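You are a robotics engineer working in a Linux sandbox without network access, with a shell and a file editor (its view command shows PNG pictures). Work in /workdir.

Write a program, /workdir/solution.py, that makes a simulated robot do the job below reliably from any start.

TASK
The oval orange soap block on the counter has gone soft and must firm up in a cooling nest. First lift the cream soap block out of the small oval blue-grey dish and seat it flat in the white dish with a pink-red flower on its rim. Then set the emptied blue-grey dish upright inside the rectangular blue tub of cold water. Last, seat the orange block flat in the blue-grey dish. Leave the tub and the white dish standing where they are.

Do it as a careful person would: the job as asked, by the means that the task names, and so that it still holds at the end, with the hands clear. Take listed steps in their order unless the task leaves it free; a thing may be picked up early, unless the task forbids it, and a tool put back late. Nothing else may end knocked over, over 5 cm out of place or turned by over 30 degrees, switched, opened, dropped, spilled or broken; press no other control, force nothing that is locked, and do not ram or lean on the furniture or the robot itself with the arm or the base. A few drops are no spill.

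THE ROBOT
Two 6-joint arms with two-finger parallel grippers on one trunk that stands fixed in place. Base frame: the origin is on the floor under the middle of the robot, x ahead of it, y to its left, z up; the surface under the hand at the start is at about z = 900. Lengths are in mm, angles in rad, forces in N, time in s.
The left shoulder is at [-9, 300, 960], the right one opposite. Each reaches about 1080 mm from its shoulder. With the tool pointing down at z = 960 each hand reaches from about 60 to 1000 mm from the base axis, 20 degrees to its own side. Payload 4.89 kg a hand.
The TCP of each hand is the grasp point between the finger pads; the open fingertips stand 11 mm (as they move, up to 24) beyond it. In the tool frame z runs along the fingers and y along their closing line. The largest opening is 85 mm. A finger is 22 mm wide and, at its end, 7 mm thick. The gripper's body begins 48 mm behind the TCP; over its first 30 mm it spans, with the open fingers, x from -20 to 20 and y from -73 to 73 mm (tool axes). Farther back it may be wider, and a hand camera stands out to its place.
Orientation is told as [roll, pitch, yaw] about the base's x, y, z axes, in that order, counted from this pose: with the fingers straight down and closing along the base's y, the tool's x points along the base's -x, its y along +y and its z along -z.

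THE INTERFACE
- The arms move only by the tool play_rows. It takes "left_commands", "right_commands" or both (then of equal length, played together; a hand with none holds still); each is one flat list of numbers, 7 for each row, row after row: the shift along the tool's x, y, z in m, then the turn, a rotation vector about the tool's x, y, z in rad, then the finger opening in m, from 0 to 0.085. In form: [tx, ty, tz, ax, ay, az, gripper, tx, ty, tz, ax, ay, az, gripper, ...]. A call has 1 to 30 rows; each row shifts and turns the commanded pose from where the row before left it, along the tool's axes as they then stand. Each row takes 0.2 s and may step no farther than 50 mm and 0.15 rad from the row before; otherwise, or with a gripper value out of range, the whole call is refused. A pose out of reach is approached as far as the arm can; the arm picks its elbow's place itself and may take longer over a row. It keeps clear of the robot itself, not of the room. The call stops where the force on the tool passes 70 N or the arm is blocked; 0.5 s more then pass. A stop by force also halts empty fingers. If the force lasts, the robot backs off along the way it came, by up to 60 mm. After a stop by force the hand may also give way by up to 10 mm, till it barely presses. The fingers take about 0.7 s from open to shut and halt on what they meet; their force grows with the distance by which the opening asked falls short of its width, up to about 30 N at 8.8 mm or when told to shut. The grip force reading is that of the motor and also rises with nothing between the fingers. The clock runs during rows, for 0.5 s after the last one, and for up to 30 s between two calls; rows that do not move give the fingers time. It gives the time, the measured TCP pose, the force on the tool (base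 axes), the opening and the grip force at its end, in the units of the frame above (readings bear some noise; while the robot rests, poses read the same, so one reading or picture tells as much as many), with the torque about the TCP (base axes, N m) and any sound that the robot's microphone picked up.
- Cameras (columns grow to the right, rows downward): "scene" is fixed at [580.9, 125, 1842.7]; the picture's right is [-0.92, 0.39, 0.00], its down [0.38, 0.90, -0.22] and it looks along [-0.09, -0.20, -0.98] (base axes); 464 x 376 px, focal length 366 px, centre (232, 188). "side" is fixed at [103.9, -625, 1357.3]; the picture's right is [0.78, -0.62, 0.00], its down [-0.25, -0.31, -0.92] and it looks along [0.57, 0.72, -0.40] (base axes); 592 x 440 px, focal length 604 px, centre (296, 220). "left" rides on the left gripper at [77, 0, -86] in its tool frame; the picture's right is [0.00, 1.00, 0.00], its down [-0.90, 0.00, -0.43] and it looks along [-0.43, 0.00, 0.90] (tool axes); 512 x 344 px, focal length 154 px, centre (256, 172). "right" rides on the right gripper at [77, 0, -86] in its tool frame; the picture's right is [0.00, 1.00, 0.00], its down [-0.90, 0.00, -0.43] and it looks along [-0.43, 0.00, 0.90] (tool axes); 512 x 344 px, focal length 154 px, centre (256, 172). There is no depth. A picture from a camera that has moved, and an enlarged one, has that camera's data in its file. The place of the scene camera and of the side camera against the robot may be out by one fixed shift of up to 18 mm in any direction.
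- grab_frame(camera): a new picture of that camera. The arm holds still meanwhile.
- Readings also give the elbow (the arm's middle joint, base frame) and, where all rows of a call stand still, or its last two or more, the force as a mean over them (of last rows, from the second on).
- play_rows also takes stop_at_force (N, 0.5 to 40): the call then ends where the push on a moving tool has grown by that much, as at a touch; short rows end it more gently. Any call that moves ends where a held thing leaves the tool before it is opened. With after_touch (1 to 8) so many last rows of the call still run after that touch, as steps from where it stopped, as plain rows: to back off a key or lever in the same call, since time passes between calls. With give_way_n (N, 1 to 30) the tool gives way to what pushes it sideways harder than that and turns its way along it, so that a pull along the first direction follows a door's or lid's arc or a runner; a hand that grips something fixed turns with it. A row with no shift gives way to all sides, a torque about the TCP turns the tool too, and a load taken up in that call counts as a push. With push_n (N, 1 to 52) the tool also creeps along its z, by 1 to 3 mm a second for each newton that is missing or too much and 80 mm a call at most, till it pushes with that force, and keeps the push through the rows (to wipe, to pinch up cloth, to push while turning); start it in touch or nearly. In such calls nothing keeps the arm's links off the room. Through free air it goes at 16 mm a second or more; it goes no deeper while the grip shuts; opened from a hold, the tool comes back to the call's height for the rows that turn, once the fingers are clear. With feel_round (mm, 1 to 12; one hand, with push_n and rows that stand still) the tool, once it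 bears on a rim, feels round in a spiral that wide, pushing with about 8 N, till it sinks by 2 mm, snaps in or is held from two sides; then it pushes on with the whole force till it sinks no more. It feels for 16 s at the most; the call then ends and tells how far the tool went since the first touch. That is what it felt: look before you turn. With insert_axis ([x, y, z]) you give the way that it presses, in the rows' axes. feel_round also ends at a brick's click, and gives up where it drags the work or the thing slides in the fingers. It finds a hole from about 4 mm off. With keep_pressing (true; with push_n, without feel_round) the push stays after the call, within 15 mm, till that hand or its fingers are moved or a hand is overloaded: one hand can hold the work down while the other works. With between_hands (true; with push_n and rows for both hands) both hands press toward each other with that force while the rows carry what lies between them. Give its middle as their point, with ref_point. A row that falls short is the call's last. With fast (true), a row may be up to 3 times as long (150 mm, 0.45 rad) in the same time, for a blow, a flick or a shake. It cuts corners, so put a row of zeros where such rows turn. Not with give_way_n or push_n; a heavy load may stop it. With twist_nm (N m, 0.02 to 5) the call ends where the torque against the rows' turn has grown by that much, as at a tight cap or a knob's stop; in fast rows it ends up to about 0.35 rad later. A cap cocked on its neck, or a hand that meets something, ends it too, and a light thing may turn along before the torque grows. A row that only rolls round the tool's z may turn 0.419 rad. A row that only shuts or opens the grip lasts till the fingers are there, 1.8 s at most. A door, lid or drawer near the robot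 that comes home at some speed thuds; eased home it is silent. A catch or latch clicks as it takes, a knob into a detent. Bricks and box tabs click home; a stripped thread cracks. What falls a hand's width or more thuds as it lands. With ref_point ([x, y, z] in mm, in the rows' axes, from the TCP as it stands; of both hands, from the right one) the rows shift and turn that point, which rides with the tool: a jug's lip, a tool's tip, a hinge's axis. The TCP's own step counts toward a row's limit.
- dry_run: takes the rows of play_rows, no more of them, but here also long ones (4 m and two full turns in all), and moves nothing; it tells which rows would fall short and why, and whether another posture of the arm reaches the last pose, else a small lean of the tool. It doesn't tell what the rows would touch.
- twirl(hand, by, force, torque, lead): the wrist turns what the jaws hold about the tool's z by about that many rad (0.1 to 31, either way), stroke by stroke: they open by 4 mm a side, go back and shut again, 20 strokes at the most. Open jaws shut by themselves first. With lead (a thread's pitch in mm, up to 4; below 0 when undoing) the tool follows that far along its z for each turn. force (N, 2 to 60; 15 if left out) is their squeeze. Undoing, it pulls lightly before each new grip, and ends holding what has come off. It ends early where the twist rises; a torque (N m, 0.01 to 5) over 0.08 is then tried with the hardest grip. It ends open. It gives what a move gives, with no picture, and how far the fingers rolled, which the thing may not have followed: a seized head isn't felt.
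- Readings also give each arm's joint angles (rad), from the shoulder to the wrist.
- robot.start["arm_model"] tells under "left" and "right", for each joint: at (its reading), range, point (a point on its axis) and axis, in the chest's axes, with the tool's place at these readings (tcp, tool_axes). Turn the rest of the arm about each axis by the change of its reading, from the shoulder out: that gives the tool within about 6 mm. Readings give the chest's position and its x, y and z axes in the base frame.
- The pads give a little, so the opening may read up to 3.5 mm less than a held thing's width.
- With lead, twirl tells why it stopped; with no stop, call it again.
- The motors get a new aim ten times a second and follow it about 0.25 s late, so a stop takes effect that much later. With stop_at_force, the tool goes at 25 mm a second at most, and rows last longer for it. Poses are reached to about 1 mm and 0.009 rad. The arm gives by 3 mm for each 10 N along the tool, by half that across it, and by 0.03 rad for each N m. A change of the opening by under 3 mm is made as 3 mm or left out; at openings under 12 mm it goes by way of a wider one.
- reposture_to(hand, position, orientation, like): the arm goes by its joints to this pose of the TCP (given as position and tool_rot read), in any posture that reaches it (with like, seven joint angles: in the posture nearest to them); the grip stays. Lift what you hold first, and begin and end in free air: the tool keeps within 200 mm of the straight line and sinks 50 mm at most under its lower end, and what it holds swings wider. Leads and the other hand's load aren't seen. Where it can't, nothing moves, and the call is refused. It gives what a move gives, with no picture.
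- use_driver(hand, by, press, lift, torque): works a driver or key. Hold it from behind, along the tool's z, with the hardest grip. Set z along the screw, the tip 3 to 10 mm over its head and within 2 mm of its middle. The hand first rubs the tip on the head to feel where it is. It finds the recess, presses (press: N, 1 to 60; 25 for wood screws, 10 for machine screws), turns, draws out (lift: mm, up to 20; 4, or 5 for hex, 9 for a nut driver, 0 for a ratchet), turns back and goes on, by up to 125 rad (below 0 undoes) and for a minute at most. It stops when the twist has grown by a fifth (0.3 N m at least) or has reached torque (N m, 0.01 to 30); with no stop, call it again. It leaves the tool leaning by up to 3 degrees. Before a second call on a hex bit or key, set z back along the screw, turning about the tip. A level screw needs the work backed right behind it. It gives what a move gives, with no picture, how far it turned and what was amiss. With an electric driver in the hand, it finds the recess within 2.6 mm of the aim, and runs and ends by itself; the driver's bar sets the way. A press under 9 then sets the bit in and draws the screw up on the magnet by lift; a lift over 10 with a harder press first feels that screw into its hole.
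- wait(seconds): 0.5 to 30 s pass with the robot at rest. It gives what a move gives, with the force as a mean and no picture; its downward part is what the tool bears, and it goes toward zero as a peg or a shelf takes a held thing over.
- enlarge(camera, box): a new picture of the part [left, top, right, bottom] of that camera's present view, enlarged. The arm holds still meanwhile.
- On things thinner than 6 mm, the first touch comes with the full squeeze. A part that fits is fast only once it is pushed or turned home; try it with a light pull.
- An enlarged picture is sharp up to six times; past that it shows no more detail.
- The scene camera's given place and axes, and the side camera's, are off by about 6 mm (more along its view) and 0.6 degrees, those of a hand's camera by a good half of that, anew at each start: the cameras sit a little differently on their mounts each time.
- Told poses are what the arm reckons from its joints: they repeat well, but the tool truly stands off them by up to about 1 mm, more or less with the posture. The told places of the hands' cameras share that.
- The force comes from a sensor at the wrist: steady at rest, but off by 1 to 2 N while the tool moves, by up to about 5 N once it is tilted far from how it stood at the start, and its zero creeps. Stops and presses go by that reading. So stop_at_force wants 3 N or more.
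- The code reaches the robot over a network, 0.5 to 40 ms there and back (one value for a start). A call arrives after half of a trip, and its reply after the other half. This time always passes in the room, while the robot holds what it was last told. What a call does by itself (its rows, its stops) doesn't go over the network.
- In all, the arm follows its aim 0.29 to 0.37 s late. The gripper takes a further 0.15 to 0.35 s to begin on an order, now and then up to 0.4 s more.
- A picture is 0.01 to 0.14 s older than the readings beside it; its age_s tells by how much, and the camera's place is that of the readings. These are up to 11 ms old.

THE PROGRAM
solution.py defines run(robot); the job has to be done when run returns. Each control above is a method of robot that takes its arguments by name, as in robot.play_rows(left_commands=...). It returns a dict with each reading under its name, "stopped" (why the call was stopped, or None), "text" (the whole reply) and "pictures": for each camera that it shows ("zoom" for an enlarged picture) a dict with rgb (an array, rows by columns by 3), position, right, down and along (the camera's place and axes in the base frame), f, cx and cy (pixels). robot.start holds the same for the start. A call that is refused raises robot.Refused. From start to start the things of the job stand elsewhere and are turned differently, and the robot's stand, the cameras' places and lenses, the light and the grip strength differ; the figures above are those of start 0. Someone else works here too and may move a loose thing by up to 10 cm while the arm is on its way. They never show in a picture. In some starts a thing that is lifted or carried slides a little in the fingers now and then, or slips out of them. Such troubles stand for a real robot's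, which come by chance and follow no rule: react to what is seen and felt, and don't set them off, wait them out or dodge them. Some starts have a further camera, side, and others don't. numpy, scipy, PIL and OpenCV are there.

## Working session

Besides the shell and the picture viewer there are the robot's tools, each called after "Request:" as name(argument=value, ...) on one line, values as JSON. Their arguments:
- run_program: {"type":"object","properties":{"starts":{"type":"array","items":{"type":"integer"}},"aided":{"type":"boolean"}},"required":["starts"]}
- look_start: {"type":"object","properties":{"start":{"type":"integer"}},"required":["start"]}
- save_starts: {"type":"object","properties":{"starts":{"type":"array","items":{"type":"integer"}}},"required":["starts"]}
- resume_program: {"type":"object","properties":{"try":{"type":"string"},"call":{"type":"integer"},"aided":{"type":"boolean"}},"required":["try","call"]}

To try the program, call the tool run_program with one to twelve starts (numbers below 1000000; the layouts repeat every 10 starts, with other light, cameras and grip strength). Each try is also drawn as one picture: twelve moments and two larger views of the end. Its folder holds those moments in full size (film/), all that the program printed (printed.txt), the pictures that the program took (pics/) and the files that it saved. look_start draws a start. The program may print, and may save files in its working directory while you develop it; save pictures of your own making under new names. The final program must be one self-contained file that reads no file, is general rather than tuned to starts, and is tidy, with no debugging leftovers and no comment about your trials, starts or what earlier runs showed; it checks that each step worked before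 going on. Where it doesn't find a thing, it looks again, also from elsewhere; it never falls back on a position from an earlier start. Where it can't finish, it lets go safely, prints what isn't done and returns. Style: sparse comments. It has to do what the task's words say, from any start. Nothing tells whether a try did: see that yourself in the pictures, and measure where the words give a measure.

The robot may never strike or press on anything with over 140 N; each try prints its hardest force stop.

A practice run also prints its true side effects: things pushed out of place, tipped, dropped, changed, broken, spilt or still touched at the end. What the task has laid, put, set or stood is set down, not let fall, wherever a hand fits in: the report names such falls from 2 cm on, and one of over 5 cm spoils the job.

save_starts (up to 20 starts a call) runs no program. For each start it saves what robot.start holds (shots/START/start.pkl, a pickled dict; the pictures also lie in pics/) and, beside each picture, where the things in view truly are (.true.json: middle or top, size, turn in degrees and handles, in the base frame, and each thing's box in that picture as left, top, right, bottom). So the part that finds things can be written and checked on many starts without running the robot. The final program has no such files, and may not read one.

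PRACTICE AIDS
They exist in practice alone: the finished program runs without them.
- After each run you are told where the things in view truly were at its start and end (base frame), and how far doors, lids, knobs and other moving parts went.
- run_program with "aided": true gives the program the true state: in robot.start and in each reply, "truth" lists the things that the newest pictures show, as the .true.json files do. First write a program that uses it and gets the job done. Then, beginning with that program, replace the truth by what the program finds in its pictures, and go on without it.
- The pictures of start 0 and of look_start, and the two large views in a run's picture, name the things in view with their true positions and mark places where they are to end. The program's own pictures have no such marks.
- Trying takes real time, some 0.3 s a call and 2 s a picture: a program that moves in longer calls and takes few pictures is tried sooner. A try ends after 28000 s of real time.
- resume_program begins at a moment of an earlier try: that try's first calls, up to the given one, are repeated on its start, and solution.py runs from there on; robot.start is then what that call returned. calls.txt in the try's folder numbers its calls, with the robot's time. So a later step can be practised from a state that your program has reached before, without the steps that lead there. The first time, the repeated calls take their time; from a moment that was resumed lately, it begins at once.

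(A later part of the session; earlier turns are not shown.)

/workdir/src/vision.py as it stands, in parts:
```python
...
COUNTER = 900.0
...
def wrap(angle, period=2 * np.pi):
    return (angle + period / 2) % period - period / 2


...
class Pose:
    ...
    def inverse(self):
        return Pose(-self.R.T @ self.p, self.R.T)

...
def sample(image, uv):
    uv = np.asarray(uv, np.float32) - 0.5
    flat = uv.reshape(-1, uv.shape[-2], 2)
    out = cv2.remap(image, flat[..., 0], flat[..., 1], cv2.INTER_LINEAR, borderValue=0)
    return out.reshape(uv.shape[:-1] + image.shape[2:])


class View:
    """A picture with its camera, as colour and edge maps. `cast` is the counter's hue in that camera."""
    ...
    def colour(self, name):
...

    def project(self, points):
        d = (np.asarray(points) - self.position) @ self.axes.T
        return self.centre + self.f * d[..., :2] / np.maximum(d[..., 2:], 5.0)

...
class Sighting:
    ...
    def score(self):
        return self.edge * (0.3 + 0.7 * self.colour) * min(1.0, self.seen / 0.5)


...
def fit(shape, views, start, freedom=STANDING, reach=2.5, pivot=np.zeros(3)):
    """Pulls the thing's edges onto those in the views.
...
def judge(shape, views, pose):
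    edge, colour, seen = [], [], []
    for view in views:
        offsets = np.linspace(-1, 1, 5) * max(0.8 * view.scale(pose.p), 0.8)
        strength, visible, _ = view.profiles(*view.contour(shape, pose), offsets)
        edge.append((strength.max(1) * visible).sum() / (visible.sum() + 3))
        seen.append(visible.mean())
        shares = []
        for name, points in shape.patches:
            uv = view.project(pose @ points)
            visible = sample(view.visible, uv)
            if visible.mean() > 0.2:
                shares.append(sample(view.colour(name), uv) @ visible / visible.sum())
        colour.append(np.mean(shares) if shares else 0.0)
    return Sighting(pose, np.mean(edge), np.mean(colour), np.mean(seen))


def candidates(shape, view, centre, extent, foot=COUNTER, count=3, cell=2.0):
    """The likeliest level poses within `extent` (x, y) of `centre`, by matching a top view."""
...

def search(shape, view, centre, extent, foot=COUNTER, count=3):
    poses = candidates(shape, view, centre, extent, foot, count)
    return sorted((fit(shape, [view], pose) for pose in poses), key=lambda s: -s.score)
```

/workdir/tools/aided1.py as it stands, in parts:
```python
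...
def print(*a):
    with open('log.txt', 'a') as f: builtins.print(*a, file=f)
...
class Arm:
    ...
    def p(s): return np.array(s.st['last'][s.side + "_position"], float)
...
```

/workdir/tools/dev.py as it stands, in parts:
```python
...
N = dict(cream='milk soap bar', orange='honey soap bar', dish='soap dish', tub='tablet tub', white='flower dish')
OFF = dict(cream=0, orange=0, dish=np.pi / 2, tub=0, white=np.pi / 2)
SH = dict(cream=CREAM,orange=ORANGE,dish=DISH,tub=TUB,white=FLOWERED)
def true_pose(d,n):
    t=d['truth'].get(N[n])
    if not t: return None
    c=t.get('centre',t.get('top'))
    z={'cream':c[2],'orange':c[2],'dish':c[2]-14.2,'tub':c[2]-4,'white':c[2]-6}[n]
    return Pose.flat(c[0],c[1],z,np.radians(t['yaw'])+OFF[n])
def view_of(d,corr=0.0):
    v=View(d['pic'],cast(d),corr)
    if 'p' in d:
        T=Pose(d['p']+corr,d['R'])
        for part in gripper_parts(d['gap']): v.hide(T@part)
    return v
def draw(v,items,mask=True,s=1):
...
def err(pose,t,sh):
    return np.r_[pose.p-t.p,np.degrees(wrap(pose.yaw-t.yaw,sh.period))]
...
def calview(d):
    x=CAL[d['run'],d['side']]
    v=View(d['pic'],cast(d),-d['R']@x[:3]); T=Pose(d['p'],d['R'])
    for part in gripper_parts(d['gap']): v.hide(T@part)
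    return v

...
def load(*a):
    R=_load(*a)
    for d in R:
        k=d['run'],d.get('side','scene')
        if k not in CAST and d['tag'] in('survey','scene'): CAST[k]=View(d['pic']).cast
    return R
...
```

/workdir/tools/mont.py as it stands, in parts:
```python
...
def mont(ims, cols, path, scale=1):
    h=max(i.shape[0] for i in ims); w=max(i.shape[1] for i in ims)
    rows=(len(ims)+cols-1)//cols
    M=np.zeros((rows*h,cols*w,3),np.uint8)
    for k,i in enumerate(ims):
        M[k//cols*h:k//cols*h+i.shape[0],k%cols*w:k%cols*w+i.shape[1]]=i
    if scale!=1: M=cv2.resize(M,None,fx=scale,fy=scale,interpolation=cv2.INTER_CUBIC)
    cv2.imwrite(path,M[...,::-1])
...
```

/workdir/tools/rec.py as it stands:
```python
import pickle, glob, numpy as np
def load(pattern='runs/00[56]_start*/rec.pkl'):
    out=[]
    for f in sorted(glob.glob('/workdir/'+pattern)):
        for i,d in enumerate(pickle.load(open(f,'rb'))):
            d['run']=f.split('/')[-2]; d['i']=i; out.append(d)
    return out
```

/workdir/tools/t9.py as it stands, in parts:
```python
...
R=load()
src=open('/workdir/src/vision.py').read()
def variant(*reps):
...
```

View /workdir/out/a.png

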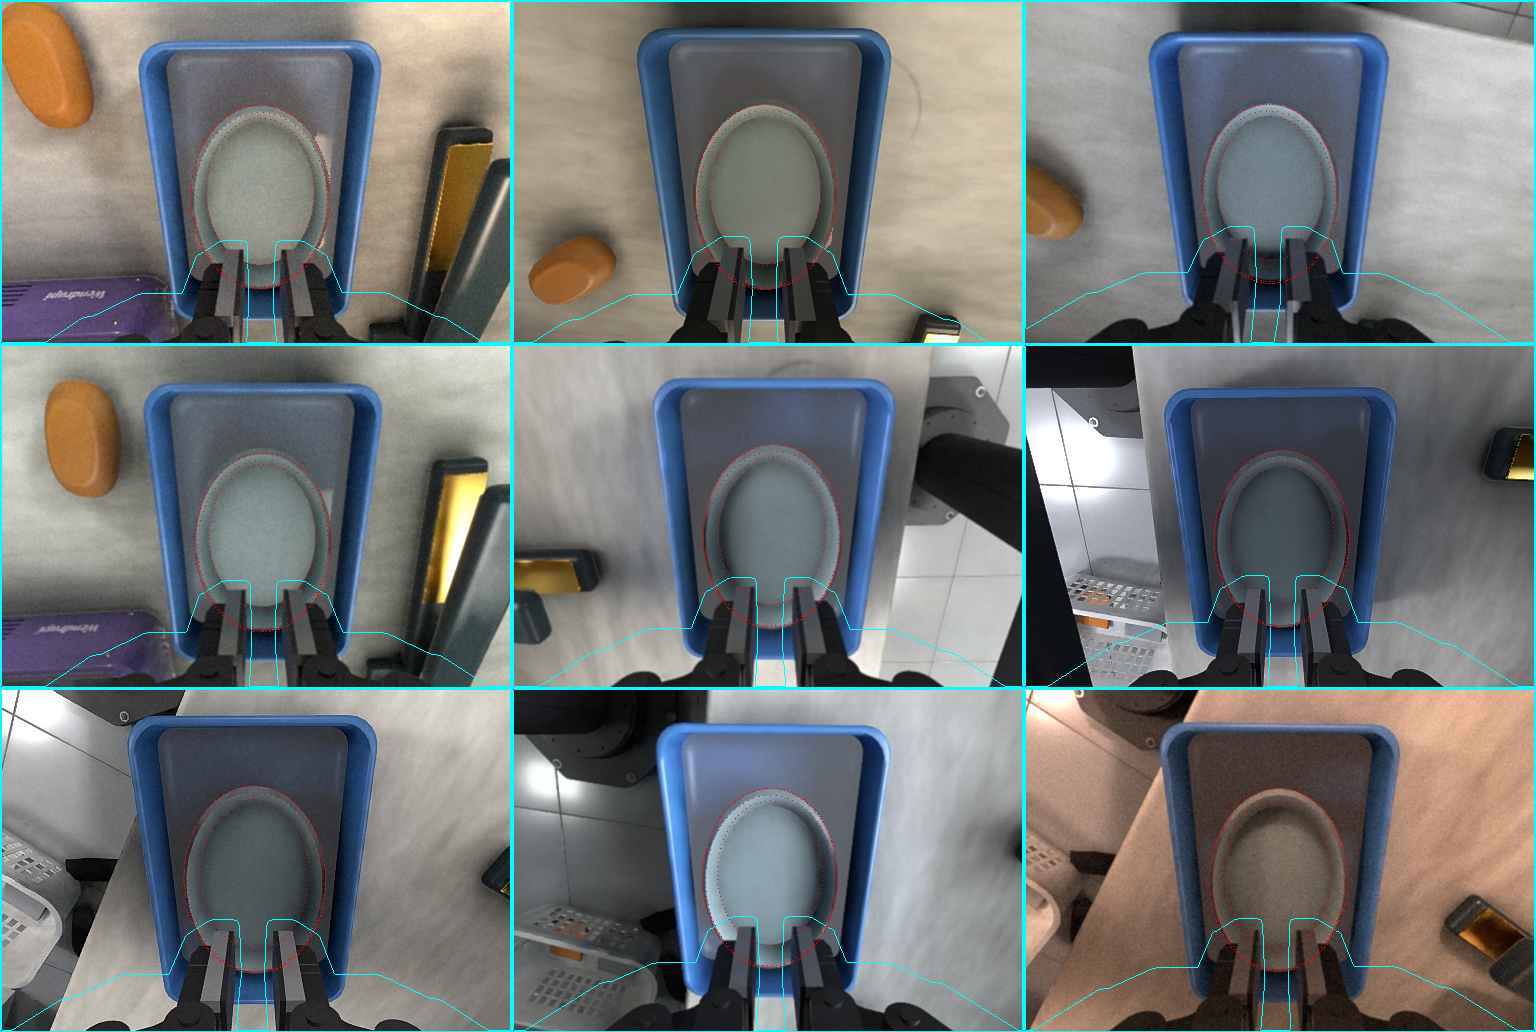

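```bash
cd /workdir/tools; cat > t11.py <<'E'
from dev import *
R=load(); out=[]
for d in R:
    if d['tag'] not in('flip','close','done','hover'): continue
    v=calview(d); c=true_pose(d,d['thing']).p
    for n,sh in SH.items():
        t=true_pose(d,n)
        if t is None: continue
        fresh=d['truth'][N[n]]['at']==d['t']
        near=np.linalg.norm(t.p[:2]-c[:2])<170
        foot=t.p[2]-sh.rest if near else 900
        for k,s in enumerate(search(sh,v,c[:2],(110,110),foot,count=3)):
            e=err(s.pose,t,sh); dist=np.hypot(*e[:2])
            uv=v.project(s.pose@sh.surround); vis=sample(v.visible,uv)
            sur=np.mean([sample(v.colour(nm),uv)@vis/(vis.sum()+1e-3) for nm,_ in sh.patches])
            out.append(dict(n=n,run=d['run'],i=d['i'],tag=d['tag'],thing=d['thing'],dist=dist,yaw=abs(e[3]),edge=s.edge,col=s.colour,seen=s.seen,sur=sur,fresh=fresh,pose=s.pose,score=s.score))
pickle.dump(out,open('../out/sc.pkl','wb'))
E
time python t11.py; cat > t12.py <<'E'
from dev import *
out=pickle.load(open('../out/sc.pkl','rb'))
for n in SH:
    P=[o for o in out if o['n']==n and o['dist']<4 and o['yaw']<6 and o['seen']>.6]
    Q=[o for o in out if o['n']==n and o['dist']>max(SH[n].half)*1.2 and o['seen']>.3]
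    for nm,f in (('score',lambda o:o['score']),('edge*col',lambda o:o['edge']*o['col']),('e*(col-sur)',lambda o:o['edge']*(o['col']-o['sur'])),('col',lambda o:o['col'])):
        print(n,nm,len(P),np.percentile([f(o) for o in P],[0,2,10,50]).round(2),len(Q),np.percentile([f(o) for o in Q],[50,90,99,100]).round(2))
    print([(o['run'],o['i'],o['tag'],o['thing'],round(float(o['edge']),2),round(float(o['col']),2),round(float(o['seen']),2)) for o in sorted(Q,key=lambda o:-o['edge']*o['col'])[:3]])
E
python t12.py
```

```text
cream score 63 [0.39 0.43 0.55 0.64] 335 [0.09 0.16 0.19 0.22]
cream edge*col 63 [0.38 0.43 0.54 0.64] 335 [0.   0.04 0.1  0.13]
cream e*(col-sur) 63 [0.38 0.42 0.52 0.63] 335 [-0.    0.02  0.06  0.08]
cream col 63 [0.91 0.91 0.93 0.97] 335 [0.   0.25 0.5  0.58]
[('005_start0', 46, 'done', 'dish', 0.23, 0.57, 1.0), ('005_start0', 46, 'done', 'dish', 0.21, 0.57, 1.0), ('005_start0', 46, 'done', 'dish', 0.21, 0.58, 1.0)]
orange score 75 [0.47 0.56 0.58 0.7 ] 368 [0.09 0.14 0.16 0.17]
orange edge*col 75 [0.45 0.54 0.55 0.68] 368 [0.   0.   0.01 0.02]
orange e*(col-sur) 75 [0.39 0.54 0.55 0.68] 368 [-0.    0.    0.    0.01]
orange col 75 [0.8  0.85 0.88 0.93] 368 [0.   0.   0.02 0.13]
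[('006_start4', 17, 'done', 'white', 0.13, 0.13, 0.71), ('006_start4', 3, 'flip', 'white', 0.14, 0.1, 0.76), ('006_start9', 21, 'close', 'dish', 0.35, 0.02, 0.4)]
dish score 116 [0.22 0.25 0.32 0.45] 214 [0.08 0.12 0.14 0.15]
dish edge*col 116 [0.21 0.24 0.31 0.45] 214 [0.03 0.05 0.11 0.12]
dish e*(col-sur) 116 [0.19 0.22 0.28 0.4 ] 214 [0.01 0.02 0.04 0.05]
dish col 116 [0.76 0.79 0.89 0.94] 214 [0.13 0.32 0.54 0.55]
[('006_start4', 31, 'close', 'orange', 0.22, 0.55, 0.48), ('005_start1', 3, 'flip', 'white', 0.24, 0.48, 0.52), ('006_start4', 31, 'close', 'orange', 0.2, 0.55, 0.43)]
tub score 31 [0.54 0.54 0.56 0.67] 309 [0.05 0.07 0.12 0.15]
tub edge*col 31 [0.52 0.53 0.56 0.66] 309 [0.   0.02 0.07 0.1 ]
tub e*(col-sur) 31 [0.51 0.52 0.55 0.65] 309 [0.   0.01 0.05 0.06]
tub col 31 [0.8  0.86 0.91 0.97] 309 [0.02 0.13 0.31 0.38]
[('006_start5', 21, 'close', 'dish', 0.29, 0.33, 0.52), ('006_start5', 21, 'close', 'dish', 0.28, 0.33, 0.5), ('006_start5', 8, 'close', 'cream', 0.24, 0.3, 0.51)]
white score 31 [0.34 0.34 0.35 0.45] 398 [0.07 0.09 0.11 0.15]
white edge*col 31 [0.25 0.25 0.28 0.42] 398 [0.   0.01 0.02 0.03]
white e*(col-sur) 31 [0.24 0.24 0.27 0.42] 398 [0.   0.   0.01 0.03]
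white col 31 [0.45 0.45 0.59 0.79] 398 [0.02 0.03 0.15 0.2 ]
[('005_start1', 8, 'close', 'cream', 0.15, 0.2, 0.78), ('005_start1', 6, 'flip', 'dish', 0.18, 0.15, 0.83), ('006_start5', 8, 'close', 'cream', 0.12, 0.18, 0.6)]
real	1m7.124s
user	1m7.092s
sys	0m0.228s
```

```bash
cd /workdir; python - <<'E'
s=open('src/vision.py').read()
a=s.index('        shares = []'); b=s.index('    return Sighting(pose, np.mean(edge)')
s=s[:a]+'''        contrasts = [view.share(name, pose @ points) - np.nan_to_num(view.share(name, pose @ shape.surround))
                     for name, points in shape.patches]
        contrasts = [c for c in contrasts if np.isfinite(c)]
        colour.append(np.mean(contrasts) if contrasts else 0.0)
'''+s[b:]
s=s.replace("return self.edge * (0.3 + 0.7 * self.colour) * min(1.0, self.seen / 0.5)","return self.edge * self.colour * min(1.0, self.seen / 0.5)")
s=s.replace('''    def project(self, points):''','''    def share(self, name, points):
        """How much of that colour the visible points show; nan if most are out of sight."""
        uv = self.project(points)
        visible = sample(self.visible, uv)
        return sample(self.colour(name), uv) @ visible / visible.sum() if visible.mean() > 0.2 else np.nan

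    def project(self, points):''')
s=s.replace('''def search(shape, view, centre, extent, foot=COUNTER, count=3):
    poses = candidates(shape, view, centre, extent, foot, count)
''','''def search(shape, view, centre, extent, foot=COUNTER, count=3, cell=2.0):
    poses = candidates(shape, view, centre, extent, foot, count, cell)
''')
open('src/vision.py','w').write(s)
E
cd tools; cat > t13.py <<'E'
from dev import *
import json,glob
R=load(); res={}
def one(key,v,d):
    for n,sh in SH.items():
        t=true_pose(d,n); t0=time.time()
        S=search(sh,v,(600,0),(300,650),t.p[2]-sh.rest,count=4,cell=4.0)
        ds=[np.hypot(*err(s.pose,t,sh)[:2]) for s in S]
        k=next((i for i,x in enumerate(ds) if x<30),-1)
        wrong=max([s.score for s,x in zip(S,ds) if x>max(sh.half)*1.3]+[0])
        res.setdefault((key,n),[]).append((k,S[k].score if k>=0 else 0,wrong,ds[k] if k>=0 else 0,time.time()-t0))
for d in R:
    if d['tag']=='survey': one(d['side'],view_of(d),d)
for s in range(20):
    st=pickle.load(open(f'../shots/{s}/start.pkl','rb'))
    tr=json.load(open(glob.glob(f'../shots/{s}/pics/*scene*.true.json')[0]))
    d=dict(truth={t['name']:t for t in tr['things']})
    if all(N[n] in d['truth'] for n in SH): one('scene',View(st['pictures']['scene']),d)
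for k,v in res.items():
    v=np.array(v); print(k,'rank',v[:,0].astype(int).tolist(),'score',np.percentile(v[v[:,0]>=0,1],[0,50]).round(2),'wrong',v[:,2].max().round(2),'err',v[:,3].max().round(0),'t',v[:,4].mean().round(2))
E
time python t13.py
```

```text
('left', 'cream') rank [0, 0, 0, 0, 0, 0, 0, 0, 0, 0] score [0.31 0.54] wrong 0.12 err 8.0 t 0.07
('left', 'orange') rank [0, 0, 0, 0, -1, -1, 0, 0, 0, 0] score [0.16 0.4 ] wrong 0.11 err 13.0 t 0.07
('left', 'dish') rank [0, 0, 0, 0, 0, 0, 0, 0, 0, 0] score [0.2  0.31] wrong 0.06 err 8.0 t 0.09
('left', 'tub') rank [0, 0, 0, 0, 0, 0, 0, 0, 0, 0] score [0.25 0.42] wrong 0.0 err 10.0 t 0.09
('left', 'white') rank [-1, 0, 0, -1, 0, 0, 0, 1, 0, 0] score [0.   0.18] wrong 0.06 err 9.0 t 0.14
('right', 'cream') rank [0, 0, 0, 0, 0, 0, 0, 0, 0, 0] score [0.34 0.46] wrong 0.0 err 10.0 t 0.07
('right', 'orange') rank [0, 0, 0, 0, 0, 0, 0, 0, 0, 0] score [0.25 0.6 ] wrong 0.05 err 8.0 t 0.07
('right', 'dish') rank [0, 0, 0, 0, 0, 0, 0, 0, 0, 0] score [0.13 0.17] wrong 0.05 err 9.0 t 0.09
('right', 'tub') rank [0, 0, 0, 0, 0, 0, 0, 0, 0, 0] score [0.29 0.5 ] wrong 0.0 err 9.0 t 0.09
('right', 'white') rank [0, 0, 0, 0, 0, 0, 0, 0, -1, 0] score [0.15 0.21] wrong 0.08 err 14.0 t 0.14
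('scene', 'cream') rank [0, 0, 0, 0, 0, 0, 0, 0, 0, 0, 0, 0, 0, 0, 0, 0, 0, 0, 0, 0] score [0.48 0.57] wrong 0.0 err 26.0 t 0.07
('scene', 'orange') rank [0, 0, 0, 0, 0, 0, 0, 0, 0, 0, 0, 0, 0, 0, 0, 0, 0, 0, 0, 0] score [0.56 0.69] wrong 0.14 err 27.0 t 0.07
('scene', 'dish') rank [0, 0, 0, 0, 0, 0, 0, 0, 0, 0, 0, 0, 0, 0, 0, 0, 0, 0, 0, 0] score [0.26 0.36] wrong 0.12 err 27.0 t 0.09
('scene', 'tub') rank [0, 0, 0, 0, 0, 0, 0, 0, 0, 0, 0, 0, 0, 0, 0, 0, 0, 0, 0, 0] score [0.15 0.48] wrong 0.07 err 24.0 t 0.09
('scene', 'white') rank [0, 0, 0, 0, -1, 0, 0, 0, 0, 0, 0, 0, 0, 0, 0, 0, 0, 0, 0, 0] score [0.11 0.35] wrong 0.06 err 29.0 t 0.14
real	0m19.959s
user	0m19.749s
sys	0m0.360s
```

```bash
cd /workdir/tools; cat > t14.py <<'E'
from dev import *
R=load(); ims=[]; prev=None; res={}
for d in R:
    if d['tag']=='gripped':
        n=d['thing']; sh=SH[n]; T=Pose(d['p'],d['R']); t=true_pose(d,n)
        held=T.inverse()@t
        if n=='dish':
            pivot=held.inverse()@np.array([0,0,17.]); free=np.array([2,4,4,.25,.15,.15])
        else: pivot=np.zeros(3); free=np.array([6,1,4,.08,.3,.04])
    if d['tag'] in('gripped','lifted','target','over','set'):
        if not (2.5<d['gap']<12 or 34<d['gap']<44): continue
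        v=calview(d); T=Pose(d['p'],d['R'])
        s=fit(sh,[v],T@held,free,4.0,pivot)
        tr=d['truth'][N[n]]
        c=s.pose@np.array([0,0,14.3 if n=='dish' else 0]); e=T.R.T@(c-tr['centre'])
        ey=np.degrees(wrap(s.pose.yaw-np.radians(tr['yaw'])-OFF[n],np.pi))
        rel=(T@held).inverse()@s.pose
        res.setdefault((n,d['tag']),[]).append([*e,ey,np.degrees(s.pose.tilt)-tr['tilt'],s.score,s.edge,s.colour,s.seen,tr['tilt']])
        if np.abs(e).max()>3.5 or abs(np.degrees(s.pose.tilt)-tr['tilt'])>5 or tr['tilt']>5:
            print(d['run'],d['i'],n,d['tag'],e.round(1),round(ey,1),'tilt %.0f true %.0f'%(np.degrees(s.pose.tilt),tr['tilt']),'%.2f'%s.score, tr['at']==d['t'])
        if d['run'] in('005_start1',) and d['tag'] in('lifted','target','over'):
            ims.append(draw(v,[(sh,s.pose,(255,0,0))]))
for k,v in res.items():
    v=np.array(v); print(k,len(v),'mean',v[:,:5].mean(0).round(1),'max',np.abs(v[:,:5]).max(0).round(1),'min',v[:,5:9].min(0).round(2))
mont(ims[:9],3,'/workdir/out/a.png')
E
python t14.py
```

```text
005_start0 34 dish set [ 1.2 -2.6  3.5] -6.8 tilt 9 true 1 0.28 True
005_start2 28 dish set [-2.6  1.6  3.8] 7.9 tilt 12 true 0 0.24 True
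005_start3 31 dish set [-0.8 -0.4  2.4] -7.0 tilt 10 true 0 0.28 True
006_start7 43 orange target [2.4 1.1 3.2] -1.2 tilt 29 true 4 0.29 True
006_start8 31 dish set [-0.4 -1.7  3.2] -5.8 tilt 6 true 1 0.26 True
('cream', 'gripped') 10 mean [ 0.2 -0.3 -0.   0.   1.3] max [0.7 0.6 0.5 0.4 1.6] min [0.38 0.51 0.71 0.61]
('cream', 'lifted') 10 mean [-0.4  0.1  1.1 -0.1  0.4] max [0.8 0.8 1.7 0.5 1.8] min [0.16 0.31 0.43 0.61]
('cream', 'target') 10 mean [-0.9  0.1  0.1  0.2  0.9] max [2.3 0.7 0.9 0.5 3.1] min [0.21 0.41 0.71 0.32]
('cream', 'over') 10 mean [-0.7  0.1  1.1  0.   0.4] max [1.5 0.7 1.4 0.7 2.9] min [0.35 0.39 0.76 0.62]
('cream', 'set') 10 mean [-0.3 -0.1  0.4  0.1  0.8] max [1.4 0.6 1.5 0.8 2.3] min [0.33 0.39 0.71 0.62]
('dish', 'gripped') 13 mean [-0.   0.   0.3 -0.4  0.9] max [1.8 1.6 1.5 1.4 1.3] min [0.22 0.29 0.67 0.58]
('dish', 'lifted') 10 mean [-0.3  0.2  0.5 -0.4  1.1] max [1.9 1.6 2.  2.3 1.9] min [0.26 0.35 0.61 0.59]
('dish', 'target') 10 mean [ 0.1 -0.1  0.4 -0.1  0.8] max [1.3 1.6 1.4 1.7 1.4] min [0.2  0.27 0.59 0.5 ]
('dish', 'over') 10 mean [-0.3 -0.   0.6 -0.1  1.4] max [2.5 1.2 2.8 2.8 2.3] min [0.2  0.25 0.55 0.58]
('dish', 'set') 10 mean [-1.3 -0.3  2.7 -0.8  5.8] max [ 2.7  2.6  3.8  7.9 11.6] min [0.24 0.34 0.61 0.59]
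('orange', 'gripped') 10 mean [-0.2  0.2  0.9  0.1  2.4] max [1.  1.  1.6 0.9 4. ] min [0.37 0.53 0.6  0.6 ]
('orange', 'lifted') 10 mean [-0.3  0.   1.2  0.1  1.6] max [1.4 1.2 1.8 0.9 3.5] min [0.35 0.53 0.57 0.59]
('orange', 'target') 10 mean [ 0.8  0.3 -0.4 -0.3  4.5] max [ 2.4  1.1  3.2  1.6 25.3] min [0.22 0.59 0.51 0.3 ]
('orange', 'over') 10 mean [-0.1  0.4  0.1  0.2  1.6] max [1.6 1.5 1.6 1.  4.4] min [0.28 0.61 0.43 0.58]
('orange', 'set') 10 mean [ 0.2  0.5 -0.1  0.3  1.8] max [1.2 1.7 0.9 1.5 4.3] min [0.23 0.49 0.45 0.59]
```

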